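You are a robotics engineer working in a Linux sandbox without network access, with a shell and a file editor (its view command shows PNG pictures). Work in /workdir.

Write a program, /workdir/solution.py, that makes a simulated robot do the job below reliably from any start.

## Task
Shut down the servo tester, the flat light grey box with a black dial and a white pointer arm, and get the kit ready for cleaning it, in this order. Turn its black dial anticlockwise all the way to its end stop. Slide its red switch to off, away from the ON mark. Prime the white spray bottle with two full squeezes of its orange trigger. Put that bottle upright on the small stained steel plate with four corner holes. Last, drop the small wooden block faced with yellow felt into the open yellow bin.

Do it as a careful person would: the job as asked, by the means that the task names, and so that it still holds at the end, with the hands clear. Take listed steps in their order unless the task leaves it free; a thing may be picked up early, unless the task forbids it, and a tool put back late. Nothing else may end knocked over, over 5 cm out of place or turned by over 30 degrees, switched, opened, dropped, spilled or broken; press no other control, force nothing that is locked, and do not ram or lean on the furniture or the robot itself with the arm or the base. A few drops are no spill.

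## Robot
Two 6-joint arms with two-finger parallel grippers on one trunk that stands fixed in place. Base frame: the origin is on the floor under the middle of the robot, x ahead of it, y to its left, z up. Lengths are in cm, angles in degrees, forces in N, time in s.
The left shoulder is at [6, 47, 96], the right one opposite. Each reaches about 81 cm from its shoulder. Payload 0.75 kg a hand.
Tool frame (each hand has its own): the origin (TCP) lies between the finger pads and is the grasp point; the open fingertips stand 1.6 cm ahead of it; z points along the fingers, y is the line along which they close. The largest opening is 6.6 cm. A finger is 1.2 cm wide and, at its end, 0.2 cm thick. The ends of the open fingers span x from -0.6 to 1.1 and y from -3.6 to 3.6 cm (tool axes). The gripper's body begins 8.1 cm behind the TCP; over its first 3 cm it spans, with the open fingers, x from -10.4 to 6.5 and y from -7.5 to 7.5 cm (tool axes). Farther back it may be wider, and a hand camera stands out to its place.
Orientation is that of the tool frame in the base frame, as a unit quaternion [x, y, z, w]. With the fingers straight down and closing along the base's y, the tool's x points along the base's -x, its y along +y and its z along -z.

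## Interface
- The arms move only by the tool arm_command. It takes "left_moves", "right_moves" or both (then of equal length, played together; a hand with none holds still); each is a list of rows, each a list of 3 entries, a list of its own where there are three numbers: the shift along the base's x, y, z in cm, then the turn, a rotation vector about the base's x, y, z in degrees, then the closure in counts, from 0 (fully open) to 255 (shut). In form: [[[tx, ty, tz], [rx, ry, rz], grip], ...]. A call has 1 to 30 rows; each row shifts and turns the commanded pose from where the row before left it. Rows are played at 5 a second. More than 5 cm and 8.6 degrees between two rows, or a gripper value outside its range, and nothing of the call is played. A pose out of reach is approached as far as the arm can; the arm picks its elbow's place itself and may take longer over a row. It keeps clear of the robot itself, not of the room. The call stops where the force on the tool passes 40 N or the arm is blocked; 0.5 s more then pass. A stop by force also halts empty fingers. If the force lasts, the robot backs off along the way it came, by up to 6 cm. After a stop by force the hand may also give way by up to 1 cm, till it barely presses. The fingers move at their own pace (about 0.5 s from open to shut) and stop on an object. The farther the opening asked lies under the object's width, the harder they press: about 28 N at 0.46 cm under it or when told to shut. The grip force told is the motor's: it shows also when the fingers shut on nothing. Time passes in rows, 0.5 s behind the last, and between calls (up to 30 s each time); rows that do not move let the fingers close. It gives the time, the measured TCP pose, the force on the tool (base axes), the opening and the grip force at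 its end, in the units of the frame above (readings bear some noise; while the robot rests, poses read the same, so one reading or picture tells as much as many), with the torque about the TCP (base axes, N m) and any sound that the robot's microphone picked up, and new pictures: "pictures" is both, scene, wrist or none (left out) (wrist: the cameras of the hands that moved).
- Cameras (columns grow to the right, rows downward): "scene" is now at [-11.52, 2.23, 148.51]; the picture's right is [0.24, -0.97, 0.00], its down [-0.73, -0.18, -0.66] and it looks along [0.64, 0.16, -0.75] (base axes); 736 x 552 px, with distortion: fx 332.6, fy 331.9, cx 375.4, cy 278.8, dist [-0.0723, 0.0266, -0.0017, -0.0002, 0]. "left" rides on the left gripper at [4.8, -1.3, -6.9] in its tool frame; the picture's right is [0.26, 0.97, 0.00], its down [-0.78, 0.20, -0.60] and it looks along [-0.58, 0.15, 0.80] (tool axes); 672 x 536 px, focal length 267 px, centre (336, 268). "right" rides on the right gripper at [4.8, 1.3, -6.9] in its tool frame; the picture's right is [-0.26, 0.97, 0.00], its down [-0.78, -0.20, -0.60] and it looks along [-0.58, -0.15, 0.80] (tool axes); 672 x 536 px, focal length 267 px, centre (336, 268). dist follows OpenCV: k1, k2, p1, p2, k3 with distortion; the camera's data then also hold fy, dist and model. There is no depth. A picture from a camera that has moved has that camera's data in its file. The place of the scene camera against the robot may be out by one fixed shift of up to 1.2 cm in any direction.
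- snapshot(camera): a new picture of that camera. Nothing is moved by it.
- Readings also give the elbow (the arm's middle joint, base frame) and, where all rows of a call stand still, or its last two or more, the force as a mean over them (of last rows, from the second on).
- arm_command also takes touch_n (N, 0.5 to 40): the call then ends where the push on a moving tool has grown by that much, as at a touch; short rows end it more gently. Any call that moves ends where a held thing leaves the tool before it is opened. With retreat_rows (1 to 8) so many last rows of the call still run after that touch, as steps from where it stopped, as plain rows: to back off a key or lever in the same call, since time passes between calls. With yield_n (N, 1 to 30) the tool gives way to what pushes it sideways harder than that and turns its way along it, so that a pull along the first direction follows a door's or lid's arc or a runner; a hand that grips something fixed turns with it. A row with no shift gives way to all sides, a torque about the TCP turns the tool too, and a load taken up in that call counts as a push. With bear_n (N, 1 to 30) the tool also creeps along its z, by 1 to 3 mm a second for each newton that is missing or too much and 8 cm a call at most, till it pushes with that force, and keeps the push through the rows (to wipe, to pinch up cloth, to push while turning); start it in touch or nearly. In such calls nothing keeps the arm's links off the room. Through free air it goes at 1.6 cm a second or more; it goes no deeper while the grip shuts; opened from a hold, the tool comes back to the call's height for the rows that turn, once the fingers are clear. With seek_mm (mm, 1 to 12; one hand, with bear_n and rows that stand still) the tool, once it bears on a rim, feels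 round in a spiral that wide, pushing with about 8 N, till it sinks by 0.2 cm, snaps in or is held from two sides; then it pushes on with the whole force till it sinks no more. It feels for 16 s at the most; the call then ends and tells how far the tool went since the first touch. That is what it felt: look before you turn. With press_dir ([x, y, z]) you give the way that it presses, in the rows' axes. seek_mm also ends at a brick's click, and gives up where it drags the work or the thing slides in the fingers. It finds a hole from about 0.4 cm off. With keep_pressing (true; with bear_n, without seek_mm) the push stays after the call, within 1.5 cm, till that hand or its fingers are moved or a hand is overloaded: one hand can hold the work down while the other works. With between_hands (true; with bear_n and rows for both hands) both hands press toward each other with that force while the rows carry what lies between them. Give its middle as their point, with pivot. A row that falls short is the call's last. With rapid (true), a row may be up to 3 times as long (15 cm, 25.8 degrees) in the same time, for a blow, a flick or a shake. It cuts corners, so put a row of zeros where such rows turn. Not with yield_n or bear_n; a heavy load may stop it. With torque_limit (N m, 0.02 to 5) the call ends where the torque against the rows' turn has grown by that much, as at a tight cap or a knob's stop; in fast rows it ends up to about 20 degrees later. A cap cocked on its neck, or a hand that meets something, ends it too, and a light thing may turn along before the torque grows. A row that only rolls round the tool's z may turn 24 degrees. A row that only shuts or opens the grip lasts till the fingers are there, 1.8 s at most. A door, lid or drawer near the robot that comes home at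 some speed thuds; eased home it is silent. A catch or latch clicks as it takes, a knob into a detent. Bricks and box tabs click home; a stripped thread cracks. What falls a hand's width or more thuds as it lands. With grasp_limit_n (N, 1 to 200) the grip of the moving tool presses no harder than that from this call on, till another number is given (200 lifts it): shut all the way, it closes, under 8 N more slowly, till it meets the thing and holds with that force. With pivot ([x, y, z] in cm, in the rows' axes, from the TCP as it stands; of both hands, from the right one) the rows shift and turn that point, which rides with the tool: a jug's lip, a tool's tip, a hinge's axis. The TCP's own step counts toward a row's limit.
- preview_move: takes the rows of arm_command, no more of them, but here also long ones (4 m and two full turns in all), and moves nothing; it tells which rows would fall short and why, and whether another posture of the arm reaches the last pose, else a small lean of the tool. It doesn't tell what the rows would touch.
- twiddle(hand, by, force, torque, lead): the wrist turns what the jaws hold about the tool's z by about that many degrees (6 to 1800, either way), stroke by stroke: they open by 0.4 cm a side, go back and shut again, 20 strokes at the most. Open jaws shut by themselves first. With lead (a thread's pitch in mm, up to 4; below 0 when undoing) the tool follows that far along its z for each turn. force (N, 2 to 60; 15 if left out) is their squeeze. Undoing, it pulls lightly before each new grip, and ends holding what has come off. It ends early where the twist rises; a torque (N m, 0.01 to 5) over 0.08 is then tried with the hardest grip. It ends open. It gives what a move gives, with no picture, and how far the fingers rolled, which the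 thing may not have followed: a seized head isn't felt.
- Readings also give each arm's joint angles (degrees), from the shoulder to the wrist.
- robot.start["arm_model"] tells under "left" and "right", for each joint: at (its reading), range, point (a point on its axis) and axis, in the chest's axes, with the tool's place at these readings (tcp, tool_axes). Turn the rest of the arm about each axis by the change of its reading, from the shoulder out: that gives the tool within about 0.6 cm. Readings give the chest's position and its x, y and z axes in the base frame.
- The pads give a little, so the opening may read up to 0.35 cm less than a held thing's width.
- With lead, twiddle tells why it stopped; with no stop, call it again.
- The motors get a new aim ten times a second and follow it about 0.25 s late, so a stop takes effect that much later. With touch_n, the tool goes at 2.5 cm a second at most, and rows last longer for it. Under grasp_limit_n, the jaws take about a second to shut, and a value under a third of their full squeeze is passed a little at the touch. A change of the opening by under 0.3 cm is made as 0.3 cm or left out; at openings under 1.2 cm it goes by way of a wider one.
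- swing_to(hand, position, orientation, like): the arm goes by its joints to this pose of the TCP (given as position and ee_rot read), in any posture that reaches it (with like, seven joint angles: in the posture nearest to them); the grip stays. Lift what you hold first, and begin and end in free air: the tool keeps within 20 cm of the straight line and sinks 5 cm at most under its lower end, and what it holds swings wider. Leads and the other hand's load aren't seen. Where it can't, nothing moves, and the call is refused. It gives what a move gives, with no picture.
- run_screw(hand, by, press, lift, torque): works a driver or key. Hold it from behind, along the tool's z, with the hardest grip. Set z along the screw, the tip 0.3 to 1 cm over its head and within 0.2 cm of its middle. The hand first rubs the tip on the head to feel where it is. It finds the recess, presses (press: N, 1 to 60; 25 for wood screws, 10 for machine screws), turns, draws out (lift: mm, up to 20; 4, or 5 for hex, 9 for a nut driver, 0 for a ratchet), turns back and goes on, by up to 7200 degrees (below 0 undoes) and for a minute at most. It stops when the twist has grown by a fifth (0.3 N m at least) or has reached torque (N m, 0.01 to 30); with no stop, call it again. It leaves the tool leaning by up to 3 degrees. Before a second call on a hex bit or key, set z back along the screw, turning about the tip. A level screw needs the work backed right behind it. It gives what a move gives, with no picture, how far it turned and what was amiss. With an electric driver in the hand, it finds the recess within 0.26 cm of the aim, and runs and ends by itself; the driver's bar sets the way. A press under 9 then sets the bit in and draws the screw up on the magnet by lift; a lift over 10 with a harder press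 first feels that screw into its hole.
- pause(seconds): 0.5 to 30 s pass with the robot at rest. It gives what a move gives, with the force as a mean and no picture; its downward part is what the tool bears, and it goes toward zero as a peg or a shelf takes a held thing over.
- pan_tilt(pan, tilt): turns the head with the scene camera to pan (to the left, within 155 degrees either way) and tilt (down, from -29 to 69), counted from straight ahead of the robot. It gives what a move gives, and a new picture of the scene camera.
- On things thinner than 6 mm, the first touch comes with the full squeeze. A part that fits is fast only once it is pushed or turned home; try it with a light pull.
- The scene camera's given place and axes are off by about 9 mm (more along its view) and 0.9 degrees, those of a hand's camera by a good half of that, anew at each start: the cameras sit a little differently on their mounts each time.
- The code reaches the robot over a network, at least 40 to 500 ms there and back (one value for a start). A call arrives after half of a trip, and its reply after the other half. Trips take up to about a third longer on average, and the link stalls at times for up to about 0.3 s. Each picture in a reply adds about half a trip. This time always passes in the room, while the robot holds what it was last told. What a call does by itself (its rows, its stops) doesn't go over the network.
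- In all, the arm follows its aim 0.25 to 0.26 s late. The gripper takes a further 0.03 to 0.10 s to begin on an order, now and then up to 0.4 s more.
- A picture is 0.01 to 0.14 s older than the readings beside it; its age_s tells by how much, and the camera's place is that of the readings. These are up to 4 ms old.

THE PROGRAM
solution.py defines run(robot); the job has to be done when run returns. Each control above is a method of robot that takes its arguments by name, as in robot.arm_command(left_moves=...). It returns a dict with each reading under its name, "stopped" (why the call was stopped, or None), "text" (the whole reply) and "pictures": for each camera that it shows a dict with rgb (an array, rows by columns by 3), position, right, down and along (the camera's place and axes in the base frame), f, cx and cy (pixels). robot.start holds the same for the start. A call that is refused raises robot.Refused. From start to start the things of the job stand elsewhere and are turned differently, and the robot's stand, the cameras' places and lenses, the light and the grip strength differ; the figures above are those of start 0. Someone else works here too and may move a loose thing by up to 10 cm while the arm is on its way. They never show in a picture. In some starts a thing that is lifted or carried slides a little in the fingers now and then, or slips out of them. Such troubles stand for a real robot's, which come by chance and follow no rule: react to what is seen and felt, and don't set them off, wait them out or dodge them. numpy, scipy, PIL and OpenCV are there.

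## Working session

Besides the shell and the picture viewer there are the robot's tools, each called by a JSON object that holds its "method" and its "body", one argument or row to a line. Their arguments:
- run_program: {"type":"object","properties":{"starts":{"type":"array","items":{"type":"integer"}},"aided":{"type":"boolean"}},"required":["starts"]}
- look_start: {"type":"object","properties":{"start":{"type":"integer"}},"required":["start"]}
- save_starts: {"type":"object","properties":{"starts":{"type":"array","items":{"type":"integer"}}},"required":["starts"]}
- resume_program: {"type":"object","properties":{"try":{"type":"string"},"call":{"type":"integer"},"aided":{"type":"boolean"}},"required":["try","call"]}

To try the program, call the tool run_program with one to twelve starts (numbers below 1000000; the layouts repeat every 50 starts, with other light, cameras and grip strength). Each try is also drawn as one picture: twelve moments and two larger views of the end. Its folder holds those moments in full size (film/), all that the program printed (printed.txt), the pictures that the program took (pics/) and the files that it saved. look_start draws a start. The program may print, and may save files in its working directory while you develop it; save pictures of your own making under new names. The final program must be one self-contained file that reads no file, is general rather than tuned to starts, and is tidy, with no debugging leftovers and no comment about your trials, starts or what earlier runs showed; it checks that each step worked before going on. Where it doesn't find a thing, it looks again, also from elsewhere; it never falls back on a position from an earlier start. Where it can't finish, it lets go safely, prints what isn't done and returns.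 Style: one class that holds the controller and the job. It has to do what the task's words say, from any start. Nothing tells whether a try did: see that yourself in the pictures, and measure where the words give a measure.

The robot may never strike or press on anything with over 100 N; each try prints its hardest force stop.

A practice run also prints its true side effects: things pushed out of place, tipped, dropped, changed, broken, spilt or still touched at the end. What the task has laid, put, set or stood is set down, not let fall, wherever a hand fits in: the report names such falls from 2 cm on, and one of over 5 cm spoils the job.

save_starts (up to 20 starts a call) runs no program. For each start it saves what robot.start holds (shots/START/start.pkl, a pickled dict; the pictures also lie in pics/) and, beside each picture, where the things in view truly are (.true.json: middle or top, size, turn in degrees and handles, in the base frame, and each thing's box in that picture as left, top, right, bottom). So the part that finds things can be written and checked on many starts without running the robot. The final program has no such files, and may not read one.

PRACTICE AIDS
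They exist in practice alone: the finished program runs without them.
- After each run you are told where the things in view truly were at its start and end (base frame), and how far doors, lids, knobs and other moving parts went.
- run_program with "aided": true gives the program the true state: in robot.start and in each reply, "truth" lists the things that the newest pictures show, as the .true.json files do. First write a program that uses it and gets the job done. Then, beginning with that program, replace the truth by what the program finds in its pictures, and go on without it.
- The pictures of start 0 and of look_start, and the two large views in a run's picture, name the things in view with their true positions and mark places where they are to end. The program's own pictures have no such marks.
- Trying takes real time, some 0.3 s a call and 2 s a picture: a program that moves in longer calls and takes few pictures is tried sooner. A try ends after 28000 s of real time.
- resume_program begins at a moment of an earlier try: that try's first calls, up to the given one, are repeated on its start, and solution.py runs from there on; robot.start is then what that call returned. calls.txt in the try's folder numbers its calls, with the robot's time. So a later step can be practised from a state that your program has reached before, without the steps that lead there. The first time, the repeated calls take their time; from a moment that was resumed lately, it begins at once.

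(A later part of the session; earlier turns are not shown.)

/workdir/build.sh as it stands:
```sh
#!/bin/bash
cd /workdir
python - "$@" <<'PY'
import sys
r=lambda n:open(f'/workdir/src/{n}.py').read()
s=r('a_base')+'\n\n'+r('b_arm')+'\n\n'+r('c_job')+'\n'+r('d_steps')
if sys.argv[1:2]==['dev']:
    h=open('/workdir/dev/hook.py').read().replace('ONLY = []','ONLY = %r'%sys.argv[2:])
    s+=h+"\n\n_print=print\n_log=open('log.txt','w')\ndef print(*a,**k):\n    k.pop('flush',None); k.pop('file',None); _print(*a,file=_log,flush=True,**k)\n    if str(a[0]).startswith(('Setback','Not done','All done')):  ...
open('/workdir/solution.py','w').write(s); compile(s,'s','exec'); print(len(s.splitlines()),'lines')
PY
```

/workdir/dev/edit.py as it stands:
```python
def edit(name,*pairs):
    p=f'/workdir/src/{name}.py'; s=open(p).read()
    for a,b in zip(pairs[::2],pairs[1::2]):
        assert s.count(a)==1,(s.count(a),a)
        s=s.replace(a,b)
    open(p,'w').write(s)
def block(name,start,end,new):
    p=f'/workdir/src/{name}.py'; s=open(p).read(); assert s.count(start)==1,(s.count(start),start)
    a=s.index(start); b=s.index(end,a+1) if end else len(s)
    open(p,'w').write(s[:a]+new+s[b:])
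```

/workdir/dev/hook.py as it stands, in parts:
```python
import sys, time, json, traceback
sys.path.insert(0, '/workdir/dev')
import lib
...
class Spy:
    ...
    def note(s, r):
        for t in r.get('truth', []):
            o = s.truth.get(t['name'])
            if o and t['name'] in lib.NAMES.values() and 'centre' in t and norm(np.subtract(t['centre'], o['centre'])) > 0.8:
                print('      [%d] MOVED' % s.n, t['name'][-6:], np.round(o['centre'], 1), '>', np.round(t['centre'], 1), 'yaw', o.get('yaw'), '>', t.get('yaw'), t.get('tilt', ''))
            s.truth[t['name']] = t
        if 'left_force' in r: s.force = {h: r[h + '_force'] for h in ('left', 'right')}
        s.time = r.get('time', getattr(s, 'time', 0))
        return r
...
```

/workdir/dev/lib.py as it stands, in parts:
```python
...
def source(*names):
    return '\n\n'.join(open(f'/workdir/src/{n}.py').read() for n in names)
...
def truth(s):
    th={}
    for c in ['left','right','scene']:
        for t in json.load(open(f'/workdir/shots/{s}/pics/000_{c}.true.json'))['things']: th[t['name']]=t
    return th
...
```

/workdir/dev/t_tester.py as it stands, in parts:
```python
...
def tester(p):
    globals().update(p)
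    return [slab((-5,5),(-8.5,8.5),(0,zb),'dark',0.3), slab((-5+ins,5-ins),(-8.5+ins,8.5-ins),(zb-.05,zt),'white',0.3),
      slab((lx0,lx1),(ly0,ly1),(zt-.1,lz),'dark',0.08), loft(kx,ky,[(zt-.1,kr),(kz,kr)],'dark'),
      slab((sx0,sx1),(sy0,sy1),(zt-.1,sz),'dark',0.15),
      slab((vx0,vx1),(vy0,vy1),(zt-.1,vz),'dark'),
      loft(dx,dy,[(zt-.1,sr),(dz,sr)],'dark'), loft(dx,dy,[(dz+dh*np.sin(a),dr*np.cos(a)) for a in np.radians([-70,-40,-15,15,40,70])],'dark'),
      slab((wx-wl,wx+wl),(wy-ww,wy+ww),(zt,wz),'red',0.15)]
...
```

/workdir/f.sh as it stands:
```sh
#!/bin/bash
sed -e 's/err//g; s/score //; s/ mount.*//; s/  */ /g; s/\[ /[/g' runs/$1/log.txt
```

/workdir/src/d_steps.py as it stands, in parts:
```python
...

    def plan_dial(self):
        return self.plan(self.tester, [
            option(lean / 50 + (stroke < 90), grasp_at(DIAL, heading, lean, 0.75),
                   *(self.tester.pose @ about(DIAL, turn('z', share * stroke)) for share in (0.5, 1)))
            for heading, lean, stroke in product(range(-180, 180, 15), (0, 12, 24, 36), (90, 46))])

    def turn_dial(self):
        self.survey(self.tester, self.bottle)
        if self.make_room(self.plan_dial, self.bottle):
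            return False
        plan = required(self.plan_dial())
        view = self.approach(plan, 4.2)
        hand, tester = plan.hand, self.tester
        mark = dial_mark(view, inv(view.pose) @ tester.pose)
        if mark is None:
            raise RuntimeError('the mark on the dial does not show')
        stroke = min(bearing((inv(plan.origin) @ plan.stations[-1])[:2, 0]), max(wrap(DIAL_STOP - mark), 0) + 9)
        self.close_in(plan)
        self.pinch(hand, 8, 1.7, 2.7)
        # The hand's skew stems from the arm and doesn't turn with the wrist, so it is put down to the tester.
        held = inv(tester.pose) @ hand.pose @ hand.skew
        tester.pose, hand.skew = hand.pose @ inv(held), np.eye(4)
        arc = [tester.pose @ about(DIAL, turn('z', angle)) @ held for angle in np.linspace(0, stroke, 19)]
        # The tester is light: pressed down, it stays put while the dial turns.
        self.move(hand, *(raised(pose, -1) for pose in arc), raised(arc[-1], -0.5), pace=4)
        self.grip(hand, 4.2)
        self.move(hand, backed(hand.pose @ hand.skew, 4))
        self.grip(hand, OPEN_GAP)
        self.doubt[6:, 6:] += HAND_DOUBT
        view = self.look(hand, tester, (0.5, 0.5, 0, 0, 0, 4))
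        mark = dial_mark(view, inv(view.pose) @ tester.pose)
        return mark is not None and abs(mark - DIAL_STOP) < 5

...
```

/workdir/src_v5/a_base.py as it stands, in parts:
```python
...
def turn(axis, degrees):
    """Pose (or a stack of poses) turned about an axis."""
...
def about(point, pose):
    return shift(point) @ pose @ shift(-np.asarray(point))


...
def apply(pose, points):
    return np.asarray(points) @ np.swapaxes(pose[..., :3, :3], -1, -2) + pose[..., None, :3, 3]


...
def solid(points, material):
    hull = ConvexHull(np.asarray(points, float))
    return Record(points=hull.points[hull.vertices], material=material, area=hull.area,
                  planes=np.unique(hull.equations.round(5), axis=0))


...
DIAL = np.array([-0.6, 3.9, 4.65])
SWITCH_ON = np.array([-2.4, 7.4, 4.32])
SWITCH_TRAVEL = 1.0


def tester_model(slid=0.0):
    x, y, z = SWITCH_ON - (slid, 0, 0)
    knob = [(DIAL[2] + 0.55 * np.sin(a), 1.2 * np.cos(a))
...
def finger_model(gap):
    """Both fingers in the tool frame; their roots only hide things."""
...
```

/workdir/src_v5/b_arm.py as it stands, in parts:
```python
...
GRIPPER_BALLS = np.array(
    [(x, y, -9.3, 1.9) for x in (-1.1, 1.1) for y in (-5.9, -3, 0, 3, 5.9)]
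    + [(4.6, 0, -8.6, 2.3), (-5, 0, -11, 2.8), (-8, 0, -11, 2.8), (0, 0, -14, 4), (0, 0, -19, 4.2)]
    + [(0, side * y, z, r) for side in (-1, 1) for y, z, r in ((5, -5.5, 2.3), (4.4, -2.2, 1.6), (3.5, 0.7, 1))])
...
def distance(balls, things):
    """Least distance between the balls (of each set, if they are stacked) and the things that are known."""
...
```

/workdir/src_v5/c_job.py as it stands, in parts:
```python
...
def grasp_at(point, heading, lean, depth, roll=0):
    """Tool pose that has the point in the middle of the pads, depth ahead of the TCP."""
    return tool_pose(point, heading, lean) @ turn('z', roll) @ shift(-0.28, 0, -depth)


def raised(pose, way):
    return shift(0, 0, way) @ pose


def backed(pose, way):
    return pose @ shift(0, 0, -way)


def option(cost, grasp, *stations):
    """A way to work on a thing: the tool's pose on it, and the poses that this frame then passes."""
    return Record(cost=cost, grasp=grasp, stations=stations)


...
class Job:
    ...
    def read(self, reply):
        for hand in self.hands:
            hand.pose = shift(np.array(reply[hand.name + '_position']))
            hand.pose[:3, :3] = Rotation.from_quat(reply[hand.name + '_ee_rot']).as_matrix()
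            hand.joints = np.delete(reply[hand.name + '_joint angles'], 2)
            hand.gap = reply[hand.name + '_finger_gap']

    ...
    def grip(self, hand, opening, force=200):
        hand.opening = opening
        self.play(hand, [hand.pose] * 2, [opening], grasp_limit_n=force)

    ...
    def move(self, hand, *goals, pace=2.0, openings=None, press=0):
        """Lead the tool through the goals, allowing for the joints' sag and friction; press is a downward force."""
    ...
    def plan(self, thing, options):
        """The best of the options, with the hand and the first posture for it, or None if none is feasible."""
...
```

View /workdir/m.png

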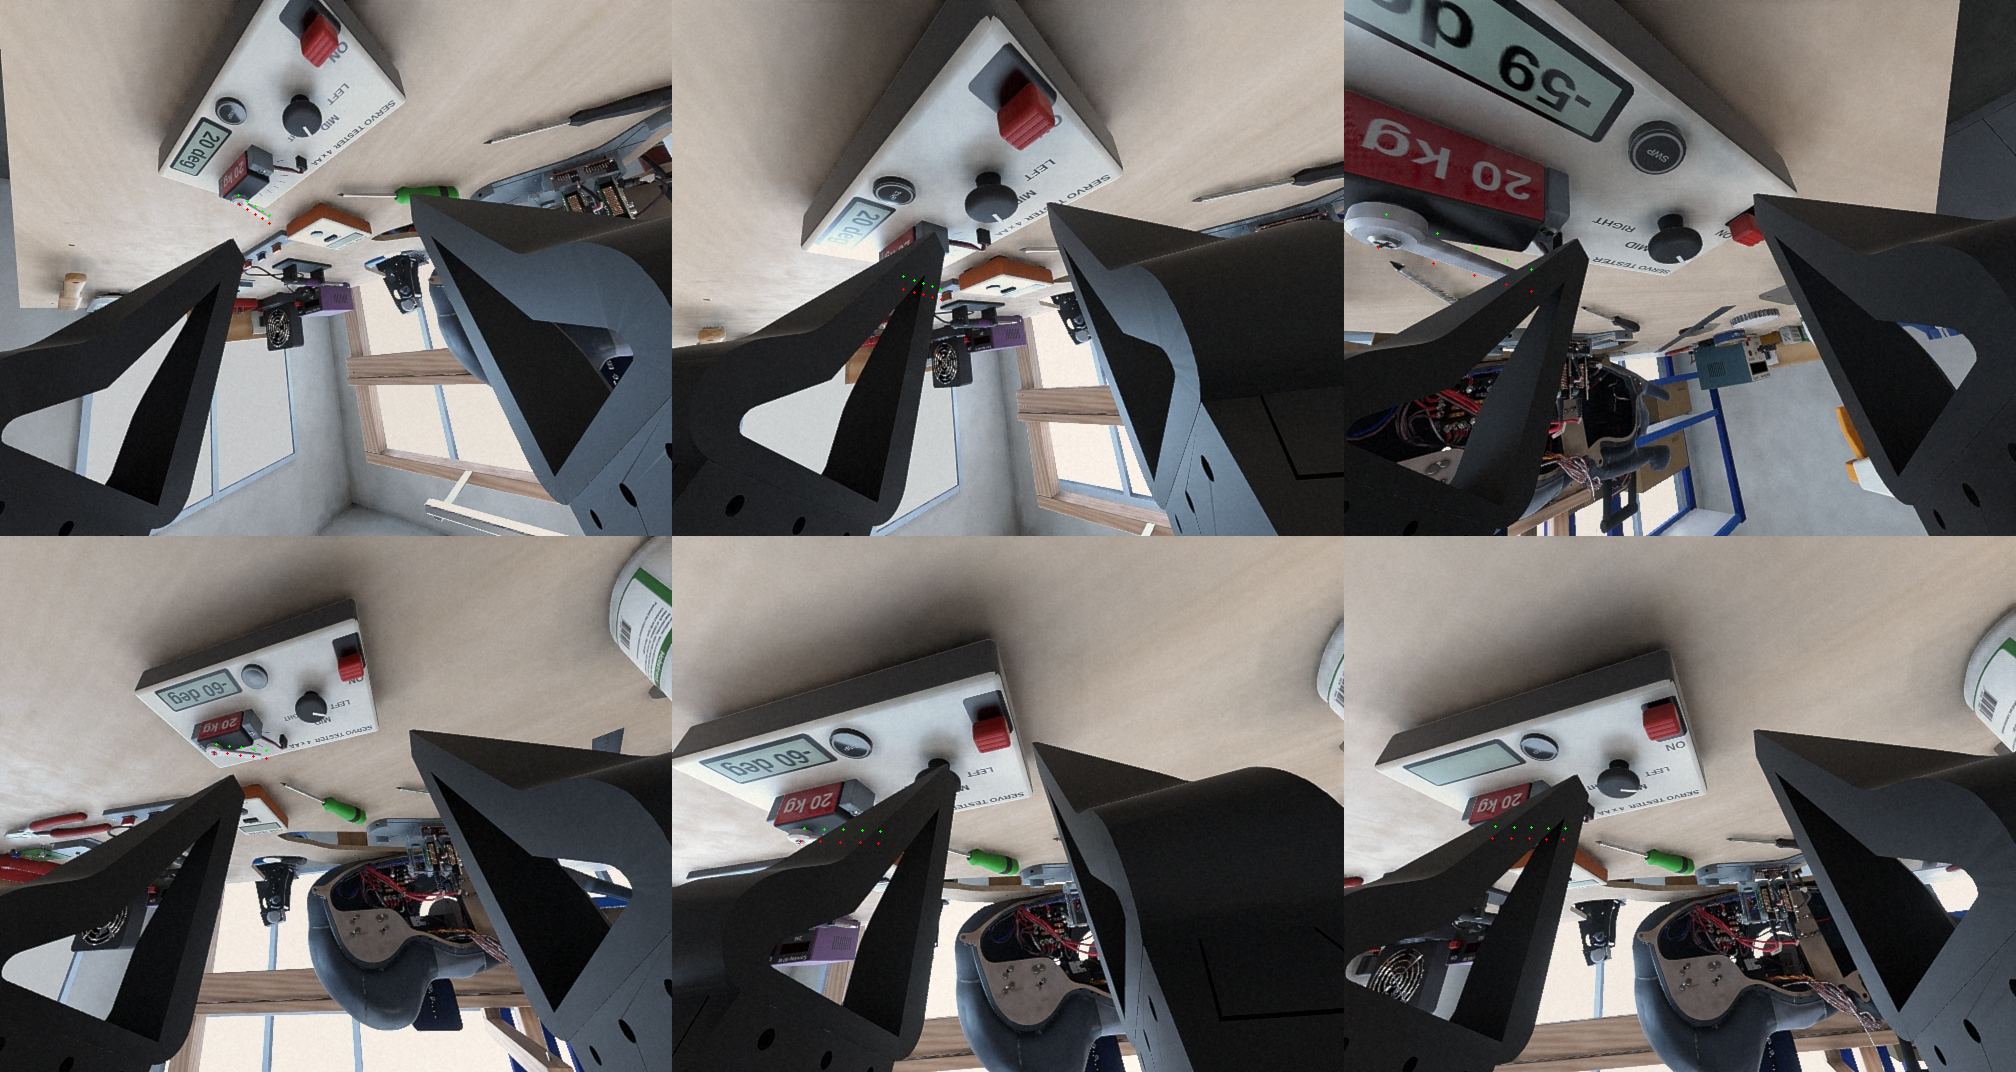

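```bash
cd /workdir && cat > dev/t_horn2.py <<'E'
import sys; sys.path.insert(0,'/workdir/dev')
import lib,glob,re
from lib import *
G={}; exec(source('a_base','b_arm','c_job'),G); globals().update(G)
a=np.radians(np.arange(-60,61,10))
sweep=solid([(x,y,z) for z in (5.4,6.2) for x,y in np.vstack([np.c_[-.2+3.7*np.cos(a),-4.5+3.7*np.sin(a)],[[-1,-3.8],[-1,-5.2]]])],None)
horn=Record(pose=np.eye(4),parts=[sweep])
rng=np.random.default_rng(0)
def dense(parts):
    P=[]
    for p in parts:
        q=p.points; i,j=np.triu_indices(len(q),1)
        P+= [q[i]*(1-t)+q[j]*t for t in np.linspace(0,1,7)]
    return np.vstack(P)
F=dense(finger_model(4.2)[:2]); R=dense(finger_model(4.2)[2:])
print('heading: blades/roots/body per lean 0 12 24 36')
for h in range(-180,180,15):
    row=[]
    for lean in (0,12,24,36):
        g=raised(grasp_at(DIAL,h,lean,0.75),-0.45)
        row.append('%4.1f/%4.1f/%4.1f'%(distance(np.insert(apply(g,F),3,0,axis=-1),[horn]),distance(np.insert(apply(g,R),3,0,axis=-1),[horn]),distance(np.c_[apply(g,GRIPPER_BALLS[:-6,:3]),GRIPPER_BALLS[:-6,3]],[horn])))
    print('%4d'%h,'   '.join(row))
for f in sorted(glob.glob('runs/0[3-4][0-9]*/log.txt')):
    if int(f[5:8])<36: continue
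    t=open(f).read().split('== prime')[0]
    d,s=(t.split('== slide',1)+[''])[:2]
    print(f[5:-8],re.findall(r'plan tester (\w+).*?cost ([\d.]+) heading (-?\d+) lean (\d+)',d),'|',re.findall(r'plan tester (\w+).*?heading (-?\d+) lean (\d+)',s))
E
OMP_NUM_THREADS=1 python3 dev/t_horn2.py
cp dev/hook.py dev/hook_v1.py
python3 - <<'E'
import sys; sys.path.insert(0,'/workdir/dev')
p='/workdir/dev/hook.py'; s=open(p).read()
s=s.replace("            s.truth[t['name']] = t\n","            if o and t['name'] in ('servo horn', 'servo dial') and o.get('now') != t.get('now'): print('      [%d]' % s.n, t['name'], o.get('now'), '>', t.get('now'))\n            s.truth[t['name']] = t\n")
open(p,'w').write(s)
E
./build.sh dev dial switch
```

```text
heading: blades/roots/body per lean 0 12 24 36
-180  1.6/ 2.0/ 5.1    1.3/ 1.6/ 4.2    0.9/ 1.0/ 4.9    1.1/ 0.3/ 3.7
-165  1.4/ 2.0/ 5.1    1.6/ 1.6/ 5.4    1.7/ 1.3/ 4.9    1.7/ 1.1/ 3.7
-150  1.6/ 2.0/ 5.1    1.7/ 1.9/ 5.8    1.6/ 1.9/ 4.9    1.5/ 1.9/ 4.9
-135  1.4/ 2.0/ 5.1    1.4/ 2.2/ 5.8    1.8/ 2.4/ 4.9    2.2/ 2.7/ 5.0
-120  1.6/ 2.0/ 5.1    2.1/ 2.3/ 5.8    2.6/ 2.7/ 5.8    2.6/ 3.6/ 5.8
-105  2.1/ 2.0/ 5.3    2.6/ 2.5/ 5.8    3.0/ 3.2/ 5.8    2.9/ 4.2/ 5.9
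 -90  2.5/ 2.4/ 6.2    3.3/ 3.1/ 5.8    3.5/ 3.9/ 5.8    3.4/ 4.7/ 6.7
 -75  3.4/ 3.3/ 6.2    4.1/ 3.9/ 5.8    4.1/ 4.5/ 5.8    4.0/ 5.1/ 6.4
 -60  3.6/ 3.5/ 6.2    4.6/ 4.4/ 5.8    4.5/ 5.0/ 5.8    4.5/ 5.4/ 7.4
 -45  2.8/ 2.7/ 6.2    3.8/ 3.6/ 6.1    4.5/ 4.5/ 6.1    4.4/ 5.5/ 7.8
 -30  2.1/ 2.0/ 6.2    2.9/ 2.5/ 5.8    3.7/ 2.9/ 5.8    3.8/ 3.9/ 6.3
 -15  1.6/ 2.0/ 6.2    2.0/ 2.2/ 5.8    2.7/ 2.4/ 4.9    3.4/ 2.7/ 5.0
   0  1.3/ 2.0/ 6.0    1.7/ 1.9/ 5.8    2.1/ 1.9/ 4.9    2.5/ 1.9/ 4.3
  15  1.6/ 2.0/ 5.1    1.4/ 1.6/ 5.8    1.7/ 1.3/ 4.9    2.0/ 1.1/ 3.7
  30  1.6/ 2.0/ 5.1    1.6/ 1.6/ 4.4    1.5/ 1.0/ 4.8    1.5/ 0.3/ 3.7
  45  1.4/ 2.0/ 5.1    1.3/ 1.6/ 3.9    1.0/ 1.0/ 2.8    0.8/ 0.3/ 3.7
  60  2.0/ 2.0/ 5.1    1.3/ 1.6/ 3.9    0.8/ 1.0/ 2.5    0.3/ 0.3/ 1.8
  75  2.5/ 2.3/ 5.1    2.0/ 1.7/ 3.9    1.5/ 1.0/ 2.5    0.8/ 0.7/ 0.7
  90  3.2/ 3.0/ 5.1    2.5/ 2.3/ 3.9    1.8/ 1.7/ 2.5    1.3/ 0.9/ 0.7
 105  4.0/ 3.8/ 5.1    3.4/ 3.1/ 3.9    2.9/ 2.4/ 2.5    2.4/ 1.9/ 0.7
 120  4.4/ 4.2/ 5.1    3.5/ 3.1/ 3.9    2.8/ 2.4/ 2.5    2.1/ 1.5/ 0.7
 135  3.6/ 3.4/ 5.1    2.7/ 2.5/ 3.9    1.9/ 1.7/ 2.5    1.3/ 0.9/ 0.7
 150  2.5/ 2.0/ 5.1    2.1/ 1.6/ 3.9    1.5/ 1.0/ 2.5    0.8/ 0.3/ 2.4
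 165  1.9/ 2.0/ 5.1    1.3/ 1.6/ 3.9    0.8/ 1.0/ 3.5    0.3/ 0.3/ 3.7
036_start52 [('right', '0.87', '-15', '36')] | [('right', '3', '24'), ('right', '3', '24'), ('right', '-86', '0')]
036_start67 [('right', '1.00', '-15', '36'), ('right', '0.72', '-22', '36')] | [('right', '10', '24')]
036_start68 [('right', '0.72', '-1', '36')] | [('right', '1', '24')]
036_start70 [('right', '0.12', '-119', '0'), ('right', '0.14', '-120', '0')] | [('right', '91', '36')]
036_start71 [('right', '0.04', '-121', '0'), ('right', '0.13', '-47', '0'), ('right', '0.22', '74', '0')] | [('right', '-91', '0')]
036_start75 [('right', '0.88', '-30', '36'), ('right', '1.36', '-15', '36')] | [('right', '0', '24')]
037_start13 [] | [('right', '89', '36')]
037_start52 [] | [('right', '-0', '36')]
037_start59 [] | [('right', '-1', '24')]
038_start60 [('right', '1.14', '-15', '36')] | [('right', '2', '24')]
038_start67 [('right', '1.03', '-15', '36')] | [('right', '0', '24')]
038_start76 [('right', '0.38', '-60', '0')] | [('right', '2', '12')]
038_start77 [('right', '0.00', '-121', '0')] | [('right', '-88', '0')]
038_start78 [('right', '0.27', '-15', '12')] | [('right', '1', '12'), ('right', '92', '12'), ('right', '-179', '0')]
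038_start79 [('right', '1.99', '29', '36'), ('right', '1.88', '30', '36')] | [('right', '92', '36')]
039_start100 [('right', '0.32', '-14', '12')] | [('right', '2', '12')]
039_start105 [('right', '3.31', '1', '36'), ('right', '2.61', '1', '36')] | [('right', '3', '36')]
039_start106 [('right', '0.48', '-16', '24')] | [('right', '4', '12')]
039_start107 [('right', '0.01', '-120', '0'), ('right', '0.27', '30', '12')] | [('right', '-90', '0')]
039_start112 [('right', '0.25', '-89', '0')] | [('right', '91', '12')]
039_start114 [('right', '0.00', '-120', '0')] | [('right', '-1', '0')]
039_start115 [('right', '2.02', '44', '36'), ('right', '1.94', '44', '36')] | [('right', '90', '36')]
039_start116 [('right', '1.83', '15', '36'), ('right', '1.74', '-12', '36')] | [('right', '95', '36')]
039_start119 [('right', '0.73', '-15', '36')] | [('right', '2', '24')]
039_start122 [('right', '0.63', '-17', '24')] | [('right', '1', '24')]
039_start123 [('right', '0.87', '-29', '36')] | [('right', '3', '24')]
039_start124 [('right', '0.94', '-31', '36')] | [('right', '-0', '24')]
042_start115 [('right', '2.00', '44', '36'), ('right', '1.92', '44', '36')] | [('right', '89', '36')]
042_start119 [('right', '0.73', '-14', '36')] | [('right', '3', '24')]
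042_start124 [('right', '0.94', '-31', '36')] | [('right', '0', '24')]
042_start155 [('right', '2.93', '0', '36'), ('right', '2.49', '2', '36'), ('right', '2.36', '4', '36')] | [('right', '7', '24')]
042_start172 [('right', '0.82', '-15', '36')] | [('right', '-0', '24')]
042_start174 [('right', '0.81', '-31', '36')] | [('right', '1', '24')]
043_start174 [('right', '0.83', '-32', '36')] | [('right', '1', '24')]
043_start205 [('right', '2.90', '16', '36'), ('right', '2.59', '17', '36')] | [('right', '4', '36')]
043_start209 [('right', '0.75', '-15', '36')] | [('right', '2', '24')]
043_start213 [('right', '1.74', '15', '36'), ('right', '1.73', '16', '36')] | [('right', '92', '36')]
043_start216 [('right', '1.87', '15', '36'), ('right', '1.60', '-14', '36')] | [('right', '93', '36')]
043_start223 [('right', '2.15', '-14', '36'), ('right', '1.53', '-29', '36')] | [('right', '3', '24')]
1626 lines
```

{"method": "run_program", "body": {
  "starts": [39,33],
  "aided": true
}}

```text
start 39: the program ran to its end; ended at 65 s after 54 calls; force stops 0; side effects: servo horn was changed; picture: runs/045_start39/film.png
truly, at the start (base frame, cm): servo dial middle [57.4, -26.1, 94.3], turned to 80.0 degrees (shut 0.0, open 120.0); servo tester switch middle [55.6, -22.6, 93.8], slid to 1.0 (shut 0.0, open 1.0); flux remover bottle trigger middle [59.4, -0.2, 108.0], turned to -0.0 degrees (shut 0.0, open 20.0); flux remover bottle middle [56.7, -1.8, 101.2], turned -149.0 degrees; steel plate middle [62.0, 12.0, 90.2], turned -90.0 degrees; felt block middle [49.2, 8.8, 91.8], turned -145.0 degrees; parts bin middle [56.6, 38.3, 92.6], turned -94.0 degrees; sweep key middle [54.5, -29.2, 93.4], slid to -0.0 (shut 0.0, open 0.2); sanding block middle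 [54.0, 56.0, 91.5], turned -85.0 degrees; vice screw bar middle [38.6, 77.0, 94.6], turned to 0.0 degrees (shut 0.0, open 200.0); servo horn middle [58.6, -34.8, 95.8], turned to 20.1 degrees (shut -70.0, open 70.0); servo tester middle [58.0, -30.0, 92.7], turned -90.0 degrees; vice jaw middle [46.1, 77.0, 97.0], slid to 0.0 (shut 0.0, open 8.0)
truly, at the end (base frame, cm): servo dial middle [56.3, -26.3, 94.3], turned to 0.0 degrees (shut 0.0, open 120.0); servo tester switch middle [53.4, -22.9, 93.8], slid to -0.0 (shut 0.0, open 1.0); flux remover bottle trigger middle [59.4, -0.2, 108.0], turned to -0.0 degrees (shut 0.0, open 20.0); flux remover bottle middle [56.7, -1.8, 101.2], turned -149.0 degrees; steel plate middle [62.0, 12.0, 90.2], turned -90.0 degrees; felt block middle [49.2, 8.8, 91.8], turned -145.0 degrees; parts bin middle [56.6, 38.3, 92.6], turned -94.0 degrees; vice screw bar middle [38.6, 77.0, 94.6], turned to 0.0 degrees (shut 0.0, open 200.0); vice jaw middle [46.1, 77.0, 97.0], slid to 0.0 (shut 0.0, open 8.0); sanding block middle [54.0, 56.0, 91.5], turned -85.0 degrees; servo horn middle [57.5, -33.9, 95.8], turned to -59.9 degrees (shut -70.0, open 70.0); sweep key middle [53.6, -29.5, 93.4], slid to -0.0 (shut 0.0, open 0.2)
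truly, parts that move: servo dial turns from 0 (shut) to 120 (open) degrees: 80 at the start, 0 to 80 on the way, 0 at the end; servo tester switch slides from 0 (shut) to 10 (open) mm: 10 at the start, -0 to 10 on the way, -0 at the end; flux remover bottle trigger turns from 0 (shut) to 20 (open) degrees: -0 at the start, -0 to -0 on the way, -0 at the end; sweep key slides from 0 (shut) to 2 (open) mm: -0 at the start, -0 to -0 on the way, -0 at the end; vice screw bar turns from 0 (shut) to 200 (open) degrees: 0 at the start, 0 to 0 on the way, 0 at the end; servo horn turns from -70 (shut) to 70 (open) degrees: 20.1 at the start, -59.9 to 20.1 on the way, -59.9 at the end; vice jaw slides from 0 (shut) to 80 (open) mm: 0 at the start, 0 to 0 on the way, 0 at the end; test key slides from 0 (shut) to 2 (open) mm: -0 at the start, -0 to -0 on the way, -0 at the end
All done.

start 33: the program ran to its end; ended at 100 s after 72 calls; force stops 0; side effects: none; picture: runs/045_start33/film.png
truly, at the start (base frame, cm): servo dial middle [57.4, -21.1, 94.3], turned to 80.0 degrees (shut 0.0, open 120.0); servo tester switch middle [55.6, -17.6, 93.8], slid to 1.0 (shut 0.0, open 1.0); flux remover bottle middle [60.5, -7.7, 101.2], turned -176.0 degrees; steel plate middle [63.3, 14.4, 90.2], turned -93.0 degrees; felt block middle [51.6, 23.2, 91.8], turned 3.0 degrees; parts bin middle [59.5, 41.5, 92.6], turned -58.0 degrees; wire brush middle [51.5, -77.0, 92.0], turned -88.0 degrees
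truly, at the end (base frame, cm): servo dial middle [56.9, -22.4, 94.3], turned to 0.0 degrees (shut 0.0, open 120.0); servo tester switch middle [53.9, -19.1, 93.8], slid to -0.0 (shut 0.0, open 1.0); flux remover bottle middle [60.5, -7.7, 101.2], turned -176.0 degrees; steel plate middle [63.3, 14.4, 90.2], turned -93.0 degrees; felt block middle [51.6, 23.2, 91.8], turned 3.0 degrees; parts bin middle [59.5, 41.5, 92.6], turned -58.0 degrees; sanding block middle [54.0, 61.0, 91.5], turned -85.0 degrees; vice screw bar middle [38.6, 82.0, 94.6], turned to 0.0 degrees (shut 0.0, open 200.0); vice jaw middle [46.1, 82.0, 97.0], slid to 0.0 (shut 0.0, open 8.0); servo horn middle [58.2, -30.0, 95.8], turned to -60.0 degrees (shut -70.0, open 70.0); sweep key middle [54.2, -25.7, 93.4], slid to -0.0 (shut 0.0, open 0.2)
truly, parts that move: servo dial turns from 0 (shut) to 120 (open) degrees: 80 at the start, -0 to 80 on the way, 0 at the end; servo tester switch slides from 0 (shut) to 10 (open) mm: 10 at the start, -0 to 10 on the way, -0 at the end; servo horn turns from -70 (shut) to 70 (open) degrees: 20 at the start, -60 to 20 on the way, -60 at the end; vice jaw slides from 0 (shut) to 80 (open) mm: 0 at the start, 0 to 0 on the way, 0 at the end; vice screw bar turns from 0 (shut) to 200 (open) degrees: 0 at the start, 0 to 0 on the way, 0 at the end; sweep key slides from 0 (shut) to 2 (open) mm: -0 at the start, -0 to -0 on the way, -0 at the end; test key slides from 0 (shut) to 2 (open) mm: -0 at the start, -0 to -0 on the way, -0 at the end; flux remover bottle trigger turns from 0 (shut) to 20 (open) degrees: -0 at the start, -0 to -0 on the way, -0 at the end
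All done.
```

```bash
cd /workdir && ./f.sh 045_start39; ./f.sh 045_start33
```

```text
 [1] servo horn 20.1 > 20.0
 4.6 [3] == turn the dial to its stop
 5.8 [5] survey 3.8s bottle 0.31 (2.8 0.4 0.0 y2 t0) block 0.65 (2.2 0.8 0.0 y-0 t0) bin 0.49 (1.8 1.5 0.0 y-2 t0) tester 0.23 (3.0 -0.5 0.0 y1 t0) plate 0.26 (2.3 1.2 0.0 y0 t0)
 5.8 [5] plan tester right flip 1 cost 1.00 heading -29 lean 36 [38. 25. 64. -34. 78. 71.] goal [64. -26.]
 13.3 [9] look tester 0.46 seen 0.99 (1.6 -0.6 -0.0 y2 t0) d [-1.48 -0.07 -0.01 1.69] skew [-1.6 0.4 -0. -0.7 -3.7 -0.1]
 15.9 [12] look tester 0.41 seen 0.94 (1.5 -0.7 -0.0 y2 t0) d [-0.05 -0.11 -0. -0.27] skew [-1.6 0.4 -0. -0.7 -3.8 -0.4]
 17.2 [14] look tester 0.36 seen 0.88 (1.4 -0.9 -0.0 y2 t0) d [-0.08 -0.13 0. -0.47] skew [-1.6 0.5 0. -0.6 -3.8 -0.3]
 dial_mark -22.5
 22.3 [19] closed in, miss [0.04 -0.03 0.02] [0.2 -0. -0.1] 
 [20] servo dial 80.0 > 79.3
 [20] servo horn 20.0 > 19.5
 25.6 [21] pinch gap 2.35
 [22] servo dial 79.3 > 0.3
 [22] servo horn 19.5 > -59.8
 [22] heard : click, click
 [23] servo dial 0.3 > 0.4
 [23] servo horn -59.8 > -59.7
 [25] servo dial 0.4 > 0.3
 [25] servo horn -59.7 > -59.4
 34.0 [26] look tester 0.47 seen 0.87 (-0.3 -0.8 -1.0 y-1 t4) d [-0.29 -0.42 0. -0.19] skew [1.4 0. 0.8 -1.2 3.5 2.8]
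 dial_mark 60.0
 34.0 [26] -> True
 [27] servo horn -59.4 > -59.5
 [28] servo dial 0.3 > 0.2
 [28] servo horn -59.5 > -59.6
 39.1 [29] == slide the switch to off
 39.1 [30] survey 0.5s bottle 0.47 (1.3 0.1 0.0 y3 t0) block 0.96 (0.6 0.5 0.0 y0 t0) bin 0.74 (0.4 1.3 0.0 y0 t0) tester 0.32 (1.2 -0.8 0.0 y-0 t0) plate 0.36 (0.8 0.8 0.0 y2 t0)
 39.1 [30] plan tester right flip 1 cost 0.53 heading 2 lean 24 [32. 15. 73. -12. 72. 32.] goal [58. -31.]
 [31] servo horn -59.6 > -59.7
 [32] servo dial 0.2 > 0.1
 [33] servo horn -59.7 > -59.8
 43.1 [34] look tester 0.49 seen 1.00 (1.1 -0.6 -0.0 y2 t0) d [-0.17 0.23 -0.02 1.94] skew [-0.9 -0.8 -0.3 2.1 -2.3 -0.6]
 46.0 [37] look tester 0.42 seen 0.89 (1.0 -0.9 -0.0 y1 t0) d [-0.06 -0.28 0. -0.55] skew [-0.9 -0.8 -0.2 2.4 -2.1 -0.5]
 47.4 [39] look tester 0.38 seen 0.73 (0.9 -1.1 -0.0 y1 t0) d [-0.08 -0.18 0. -0.63] skew [-0.8 -0.7 -0.2 2.4 -1.9 -0.5]
 switch_travel -0.01624763932288864
 [40] servo horn -59.8 > -59.9
 51.6 [43] closed in, miss [-0.04 0.04 0.06] [0.5 0.3 -0.3] 
 [44] servo dial 0.1 > 0.0
 53.6 [45] pinch gap 1.51
 [46] heard : click
 55.8 [46] slow move miss [-0.33 0.04 0.01] gap 1.51
 59.6 [51] look tester 0.41 seen 0.86 (1.0 -1.0 -0.0 y1 t0) d [-0.58 0. 0. 0.04] skew [-0.9 -0.7 -0.1 2.3 -2. -0.7]
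 switch_travel 0.9867773418023431
 59.6 [51] -> True
All done.
cpu 9 s
 5.2 [3] == turn the dial to its stop
 6.6 [5] survey 3.7s bottle 0.25 (1.6 -0.7 0.0 y1 t0) block 0.66 (1.8 -0.2 0.0 y-0 t0) bin 0.57 (1.9 -0.0 0.0 y0 t0) tester 0.30 (1.7 -1.1 0.0 y-0 t0) plate 0.42 (1.7 -0.5 0.0 y-1 t0)
 6.6 [5] plan tester right flip 1 cost 1.78 heading 15 lean 36 [30. 8. 88. -12. 49. 20.] goal [62. -25.]
 14.5 [9] look tester 0.59 seen 0.96 (1.0 0.2 -0.0 y-2 t0) d [-0.66 1.33 -0.02 -1.49] skew [-0.9 0.3 -0.2 -1.7 -2. 2.7]
 17.8 [12] look tester 0.49 seen 0.89 (0.9 0.3 -0.0 y-2 t0) d [-0.08 0.11 -0. 0.14] skew [-0.8 0.4 -0.2 -2. -1.8 2.7]
 19.5 [14] look tester 0.49 seen 0.84 (0.9 0.4 -0.0 y-1 t0) d [-0.07 0.1 -0. 0.51] skew [-0.8 0.4 -0.1 -2.1 -1.7 2.5]
 dial_mark -19.5
 22.1 [16] closed in, miss [0.05 -0.02 -0.08] [-0.4 -0. -0.2] 
 [17] servo dial 80.0 > 79.7
 [18] servo dial 79.7 > 79.6
 [18] servo horn 20.0 > 19.9
 25.7 [18] pinch gap 2.34
 [19] servo dial 79.6 > 44.8
 [19] servo horn 19.9 > -15.2
 [19] heard : click
 34.4 [23] look tester 0.62 seen 0.93 (0.3 0.1 -0.3 y-0 t4) d [-0.11 -0.21 -0. 1.1 ] skew [-0.6 -0.5 -0.2 0.6 -0.9 1.3]
 dial_mark 18.0
 34.4 [23] -> False
 39.0 [25] == turn the dial to its stop
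 39.0 [26] survey 0.5s bottle 0.39 (1.1 0.8 0.0 y1 t0) block 0.99 (1.0 1.4 0.0 y-1 t0) bin 0.88 (1.1 1.4 0.0 y-1 t0) tester 0.43 (0.8 0.4 0.0 y-0 t0) plate 0.55 (0.9 1.0 0.0 y-1 t0)
 39.0 [26] plan tester right flip 1 cost 1.68 heading -14 lean 36 [42. 19. 73. -32. 69. 63.] goal [62. -21.]
 43.9 [30] look tester 0.39 seen 0.95 (0.6 0.2 0.0 y-0 t0) d [-0.25 -0.24 0. 0.15] skew [0.3 0.7 0.1 -2. 0.8 1.4]
 47.0 [33] look tester 0.44 seen 0.90 (0.6 0.4 -0.0 y0 t0) d [0.04 0.25 -0.01 0.25] skew [0.2 0.7 -0. -2.2 0.8 1.3]
 48.6 [35] look tester 0.39 seen 0.85 (0.6 0.5 -0.0 y0 t0) d [0.01 0.09 -0. 0.19] skew [0.2 0.7 -0. -2.3 0.8 1.2]
 dial_mark 12.0
 51.7 [37] closed in, miss [0.01 0.12 -0.02] [-0.1 -0.1 0.2] 
 [38] servo dial 44.8 > 44.9
 [38] servo horn -15.2 > -15.1
 55.2 [39] pinch gap 2.34
 [40] servo dial 44.9 > -0.0
 [40] servo horn -15.1 > -59.8
 [40] heard : click
 [42] servo horn -59.8 > -59.9
 63.5 [44] look tester 0.47 seen 0.98 (0.5 0.3 0.3 y1 t3) d [0.12 0.19 -0. 1.69] skew [-1.1 -0.1 -0.7 0.9 -2.1 -0.4]
 dial_mark 60.0
 63.5 [44] -> True
 [46] servo horn -59.9 > -60.0
 69.2 [47] == slide the switch to off
 69.2 [48] survey 0.5s bottle 0.35 (1.0 0.9 0.0 y1 t0) block 0.96 (0.8 1.5 0.0 y-1 t0) bin 0.87 (0.9 1.5 0.0 y-1 t0) tester 0.43 (0.6 0.5 0.0 y-0 t0) plate 0.63 (0.7 1.1 0.0 y-1 t0)
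 69.2 [48] plan tester right flip 1 cost 0.90 heading 2 lean 36 [42. 11. 84. -27. 58. 50.] goal [58. -26.]
 73.9 [52] look tester 0.42 seen 0.88 (0.5 0.2 -0.0 y-0 t0) d [-0.12 -0.27 -0.01 0.05] skew [-0.1 0.8 -0.1 -2.2 -0.1 1.6]
 77.4 [55] look tester 0.40 seen 0.80 (0.5 0.5 -0.0 y-0 t0) d [0.02 0.28 -0. 0.3 ] skew [-0.1 0.8 -0.1 -2.5 0. 1.5]
 79.5 [57] look tester 0.33 seen 0.73 (0.5 0.6 -0.0 y0 t0) d [0.01 0.1 -0. 0.23] skew [-0.1 0.8 -0.2 -2.6 0. 1.5]
 switch_travel 0.01565373577771828
 84.3 [61] closed in, miss [-0.03 -0.07 -0.01] [0.1 0.1 -0.2] 
 86.7 [63] pinch gap 1.51
 [64] heard : click
 89.2 [64] slow move miss [-0.31 0.07 -0.01] gap 1.51
 93.7 [69] look tester 0.37 seen 0.86 (0.6 0.6 -0.0 y0 t0) d [-0.37 0.02 -0. 0.78] skew [-0.2 0.9 -0.2 -2.8 0. 1.5]
 switch_travel 0.88936379114142
 93.7 [69] -> True
All done.
cpu 12 s
```

```bash
cd /workdir && cat dev/edit.py && cat dev/t_plan.py && python3 - <<'E'
import sys; sys.path.insert(0,'/workdir/dev')
from edit import *
edit('a_base', "SWITCH_TRAVEL = 1.0\n", """SWITCH_TRAVEL = 1.0

# Points along the white pointer arm, as it lies with the dial at its stop.
POINTER = np.linspace((-0.2, -4.5, 5.8), (1.5, -1.55, 5.8), 4)
""")
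block('d_steps', "    def plan_dial(self):", "    def turn_dial(self):", '''    def plan_dial(self):
        """Pinch the dial for one stroke, with the fingers clear of the pointer arm, which swings toward them."""
        fingers, options = Record(pose=np.eye(4), parts=finger_model(4.2)), []
        for heading, lean, stroke in product(range(-180, 180, 15), (0, 12, 24, 36), (90, 46)):
            grasp, arc = grasp_at(DIAL, heading, lean, 0.75), about(DIAL, turn('z', np.linspace(0, stroke, 7)))
            room = distance(np.insert(apply(inv(arc @ grasp), POINTER), 3, 0.4, axis=-1), [fingers]).min()
            options.append(option(lean / 50 + (stroke < 90) + 1.5 * max(0, 1.7 - room), grasp,
                                  *self.tester.pose @ arc[[3, 6]]))
        return self.plan(self.tester, options)

''')
edit('d_steps', """        self.grip(hand, 4.2)
        self.move(hand, backed(hand.pose @ hand.skew, 4))
""", """        # The fingers open wide only once they are well above the pointer arm.
        self.grip(hand, 3.6)
        free = hand.pose @ hand.skew
        self.move(hand, raised(backed(free, 1.5), 0.5), raised(backed(free, 4), 2.5))
""")
E
sed -n '/def plan_dial/,/def plan_switch/p' src/d_steps.py
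cat > dev/t_horn3.py <<'E'
import sys; sys.path.insert(0,'/workdir/dev')
import lib,glob,re
from lib import *
G={}; exec(source('a_base','b_arm','c_job'),G); globals().update(G)
fingers=Record(pose=np.eye(4),parts=finger_model(4.2))
for h in range(-180,180,15):
    print('%4d'%h,['%.1f'%distance(np.insert(apply(inv(grasp_at(DIAL,h,lean,.75)),POINTER),3,.4,axis=-1),[fingers]) for lean in (0,12,24,36)])
E
OMP_NUM_THREADS=1 python3 dev/t_horn3.py
```

```text
def edit(name,*pairs):
    p=f'/workdir/src/{name}.py'; s=open(p).read()
    for a,b in zip(pairs[::2],pairs[1::2]):
        assert s.count(a)==1,(s.count(a),a)
        s=s.replace(a,b)
    open(p,'w').write(s)
def block(name,start,end,new):
    p=f'/workdir/src/{name}.py'; s=open(p).read(); assert s.count(start)==1,(s.count(start),start)
    a=s.index(start); b=s.index(end,a+1) if end else len(s)
    open(p,'w').write(s[:a]+new+s[b:])
import sys; sys.path.insert(0,'/workdir/dev')
from lib import *
exec(source('a_base','b_arm','c_job')+'\n'+source('d_steps'))
G=globals()
class Off(Job):
    def __init__(s,n,seed):
        st=pickle.load(open(f'shots/{n}/start.pkl','rb'))
        s.calibrate=lambda *a:None
        super().__init__(Record(start=st)); th=truth(n); s.rng=np.random.default_rng(seed)
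        for t in s.things: t.pose=true_pose(G,th,t.name); t.merit=1
        s.seed=seed; s.out=[]
    def jog(s,t):
        for _ in range(100 if s.seed else 0):
            old=t.pose; t.pose=shift(*s.rng.uniform(-7,7,2))@old@turn('z',s.rng.uniform(-20,20))
            c=np.insert(apply(t.pose,np.vstack([p.points for p in t.parts])),3,1,axis=1)
            if t.pose[0,3]>s.tester.pose[0,3]-9 and distance(c,[o for o in s.things if o is not t])>0: break
            t.pose=old
    def is_bare(s,p):
        t=s.tester.pose[:3,3]
        return (p[...,0]>t[0]-13)&(p[...,0]<t[0]+11)&(p[...,1]>t[1])&(p[...,1]<t[1]+78)
    def transfer(s,plan):
        a=plan.thing.pose[:2,3]; plan.thing.pose=plan.stations[-1]
        s.out.append('{%s %s %.1f h%.0f %.0f,%.0f>%.0f,%.0f}'%(plan.thing.name,plan.hand.name[0],plan.cost,wrap(bearing(plan.grasp[:2,1])-90,180),*a,*plan.thing.pose[:2,3]))
    def go(s):
        for name,planner,movers in (('dial',s.plan_dial,[s.bottle]),('sw',s.plan_switch,[s.bottle]),('trig',s.plan_trigger,[s.bottle]),
             ('plate',s.plan_placing,[s.bottle,s.block]),('bin',s.plan_drop,[s.block])):
            if name=='trig': s.jog(s.bottle)
            if name=='bin': s.jog(s.block)
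            s.make_room(planner,*movers); p=planner()
            if not p: s.out.append(name+' FAIL'); continue
            if name=='plate':
                if s.make_room(lambda:s.suppose(s.bottle,p.stations[-1],s.plan_drop),s.block): p=planner()
                s.bottle.pose=p.stations[-1]
            s.out.append('%s %s %.1f'%(name,p.hand.name[0],p.cost))
        return ' '.join(s.out)
if __name__=='__main__':
    seed=int(sys.argv[1])
    for n in [int(a) for a in sys.argv[2:]] or range(30):
        t=time.time(); print(n,Off(n,seed*100+n if seed else 0).go(),'%.0fs'%(time.time()-t),flush=True)
    def plan_dial(self):
        """Pinch the dial for one stroke, with the fingers clear of the pointer arm, which swings toward them."""
        fingers, options = Record(pose=np.eye(4), parts=finger_model(4.2)), []
        for heading, lean, stroke in product(range(-180, 180, 15), (0, 12, 24, 36), (90, 46)):
            grasp, arc = grasp_at(DIAL, heading, lean, 0.75), about(DIAL, turn('z', np.linspace(0, stroke, 7)))
            room = distance(np.insert(apply(inv(arc @ grasp), POINTER), 3, 0.4, axis=-1), [fingers]).min()
            options.append(option(lean / 50 + (stroke < 90) + 1.5 * max(0, 1.7 - room), grasp,
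                                  *self.tester.pose @ arc[[3, 6]]))
        return self.plan(self.tester, options)

    def turn_dial(self):
        self.survey(self.tester, self.bottle)
        if self.make_room(self.plan_dial, self.bottle):
            return False
        plan = required(self.plan_dial())
        view = self.approach(plan, 4.2)
        hand, tester = plan.hand, self.tester
        mark = dial_mark(view, inv(view.pose) @ tester.pose)
        if mark is None:
            raise RuntimeError('the mark on the dial does not show')
        stroke = min(bearing((inv(plan.origin) @ plan.stations[-1])[:2, 0]), max(wrap(DIAL_STOP - mark), 0) + 9)
        self.close_in(plan)
        self.pinch(hand, 8, 1.7, 2.7)
        # The hand's skew stems from the arm and doesn't turn with the wrist, so it is put down to the tester.
        held = inv(tester.pose) @ hand.pose @ hand.skew
        tester.pose, hand.skew = hand.pose @ inv(held), np.eye(4)
        arc = [tester.pose @ about(DIAL, turn('z', angle)) @ held for angle in np.linspace(0, stroke, 19)]
        # The tester is light: pressed down, it stays put while the dial turns.
        self.move(hand, *(raised(pose, -1) for pose in arc), raised(arc[-1], -0.5), pace=4)
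        # The fingers open wide only once they are well above the pointer arm.
        self.grip(hand, 3.6)
        free = hand.pose @ hand.skew
        self.move(hand, raised(backed(free, 1.5), 0.5), raised(backed(free, 4), 2.5))
        self.grip(hand, OPEN_GAP)
        self.doubt[6:, 6:] += HAND_DOUBT
        view = self.look(hand, tester, (0.5, 0.5, 0, 0, 0, 4))
        mark = dial_mark(view, inv(view.pose) @ tester.pose)
        return mark is not None and abs(mark - DIAL_STOP) < 5

    def plan_switch(self):
-180 ['1.7', '1.5', '1.4', '1.3']
-165 ['2.0', '2.0', '2.0', '2.0']
-150 ['2.0', '2.1', '2.2', '2.3']
-135 ['1.6', '1.8', '2.0', '2.3']
-120 ['1.9', '2.4', '2.6', '2.7']
-105 ['2.5', '3.4', '3.7', '3.7']
 -90 ['2.6', '3.7', '4.4', '4.4']
 -75 ['2.9', '3.7', '4.7', '4.8']
 -60 ['2.9', '3.7', '4.7', '4.7']
 -45 ['2.5', '3.6', '4.3', '4.3']
 -30 ['2.5', '3.2', '3.5', '3.5']
 -15 ['1.7', '2.1', '2.4', '2.5']
   0 ['1.7', '1.9', '2.1', '2.3']
  15 ['2.0', '2.1', '1.9', '1.7']
  30 ['2.0', '1.7', '1.0', '0.8']
  45 ['1.6', '1.4', '1.2', '0.7']
  60 ['2.3', '1.8', '1.1', '0.6']
  75 ['2.6', '2.3', '1.7', '1.0']
  90 ['3.3', '3.0', '2.4', '1.6']
 105 ['3.7', '3.3', '2.7', '1.9']
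 120 ['3.6', '3.3', '2.7', '1.9']
 135 ['3.2', '2.9', '2.3', '1.5']
 150 ['2.5', '2.1', '1.6', '0.9']
 165 ['2.0', '1.7', '1.1', '0.5']
```

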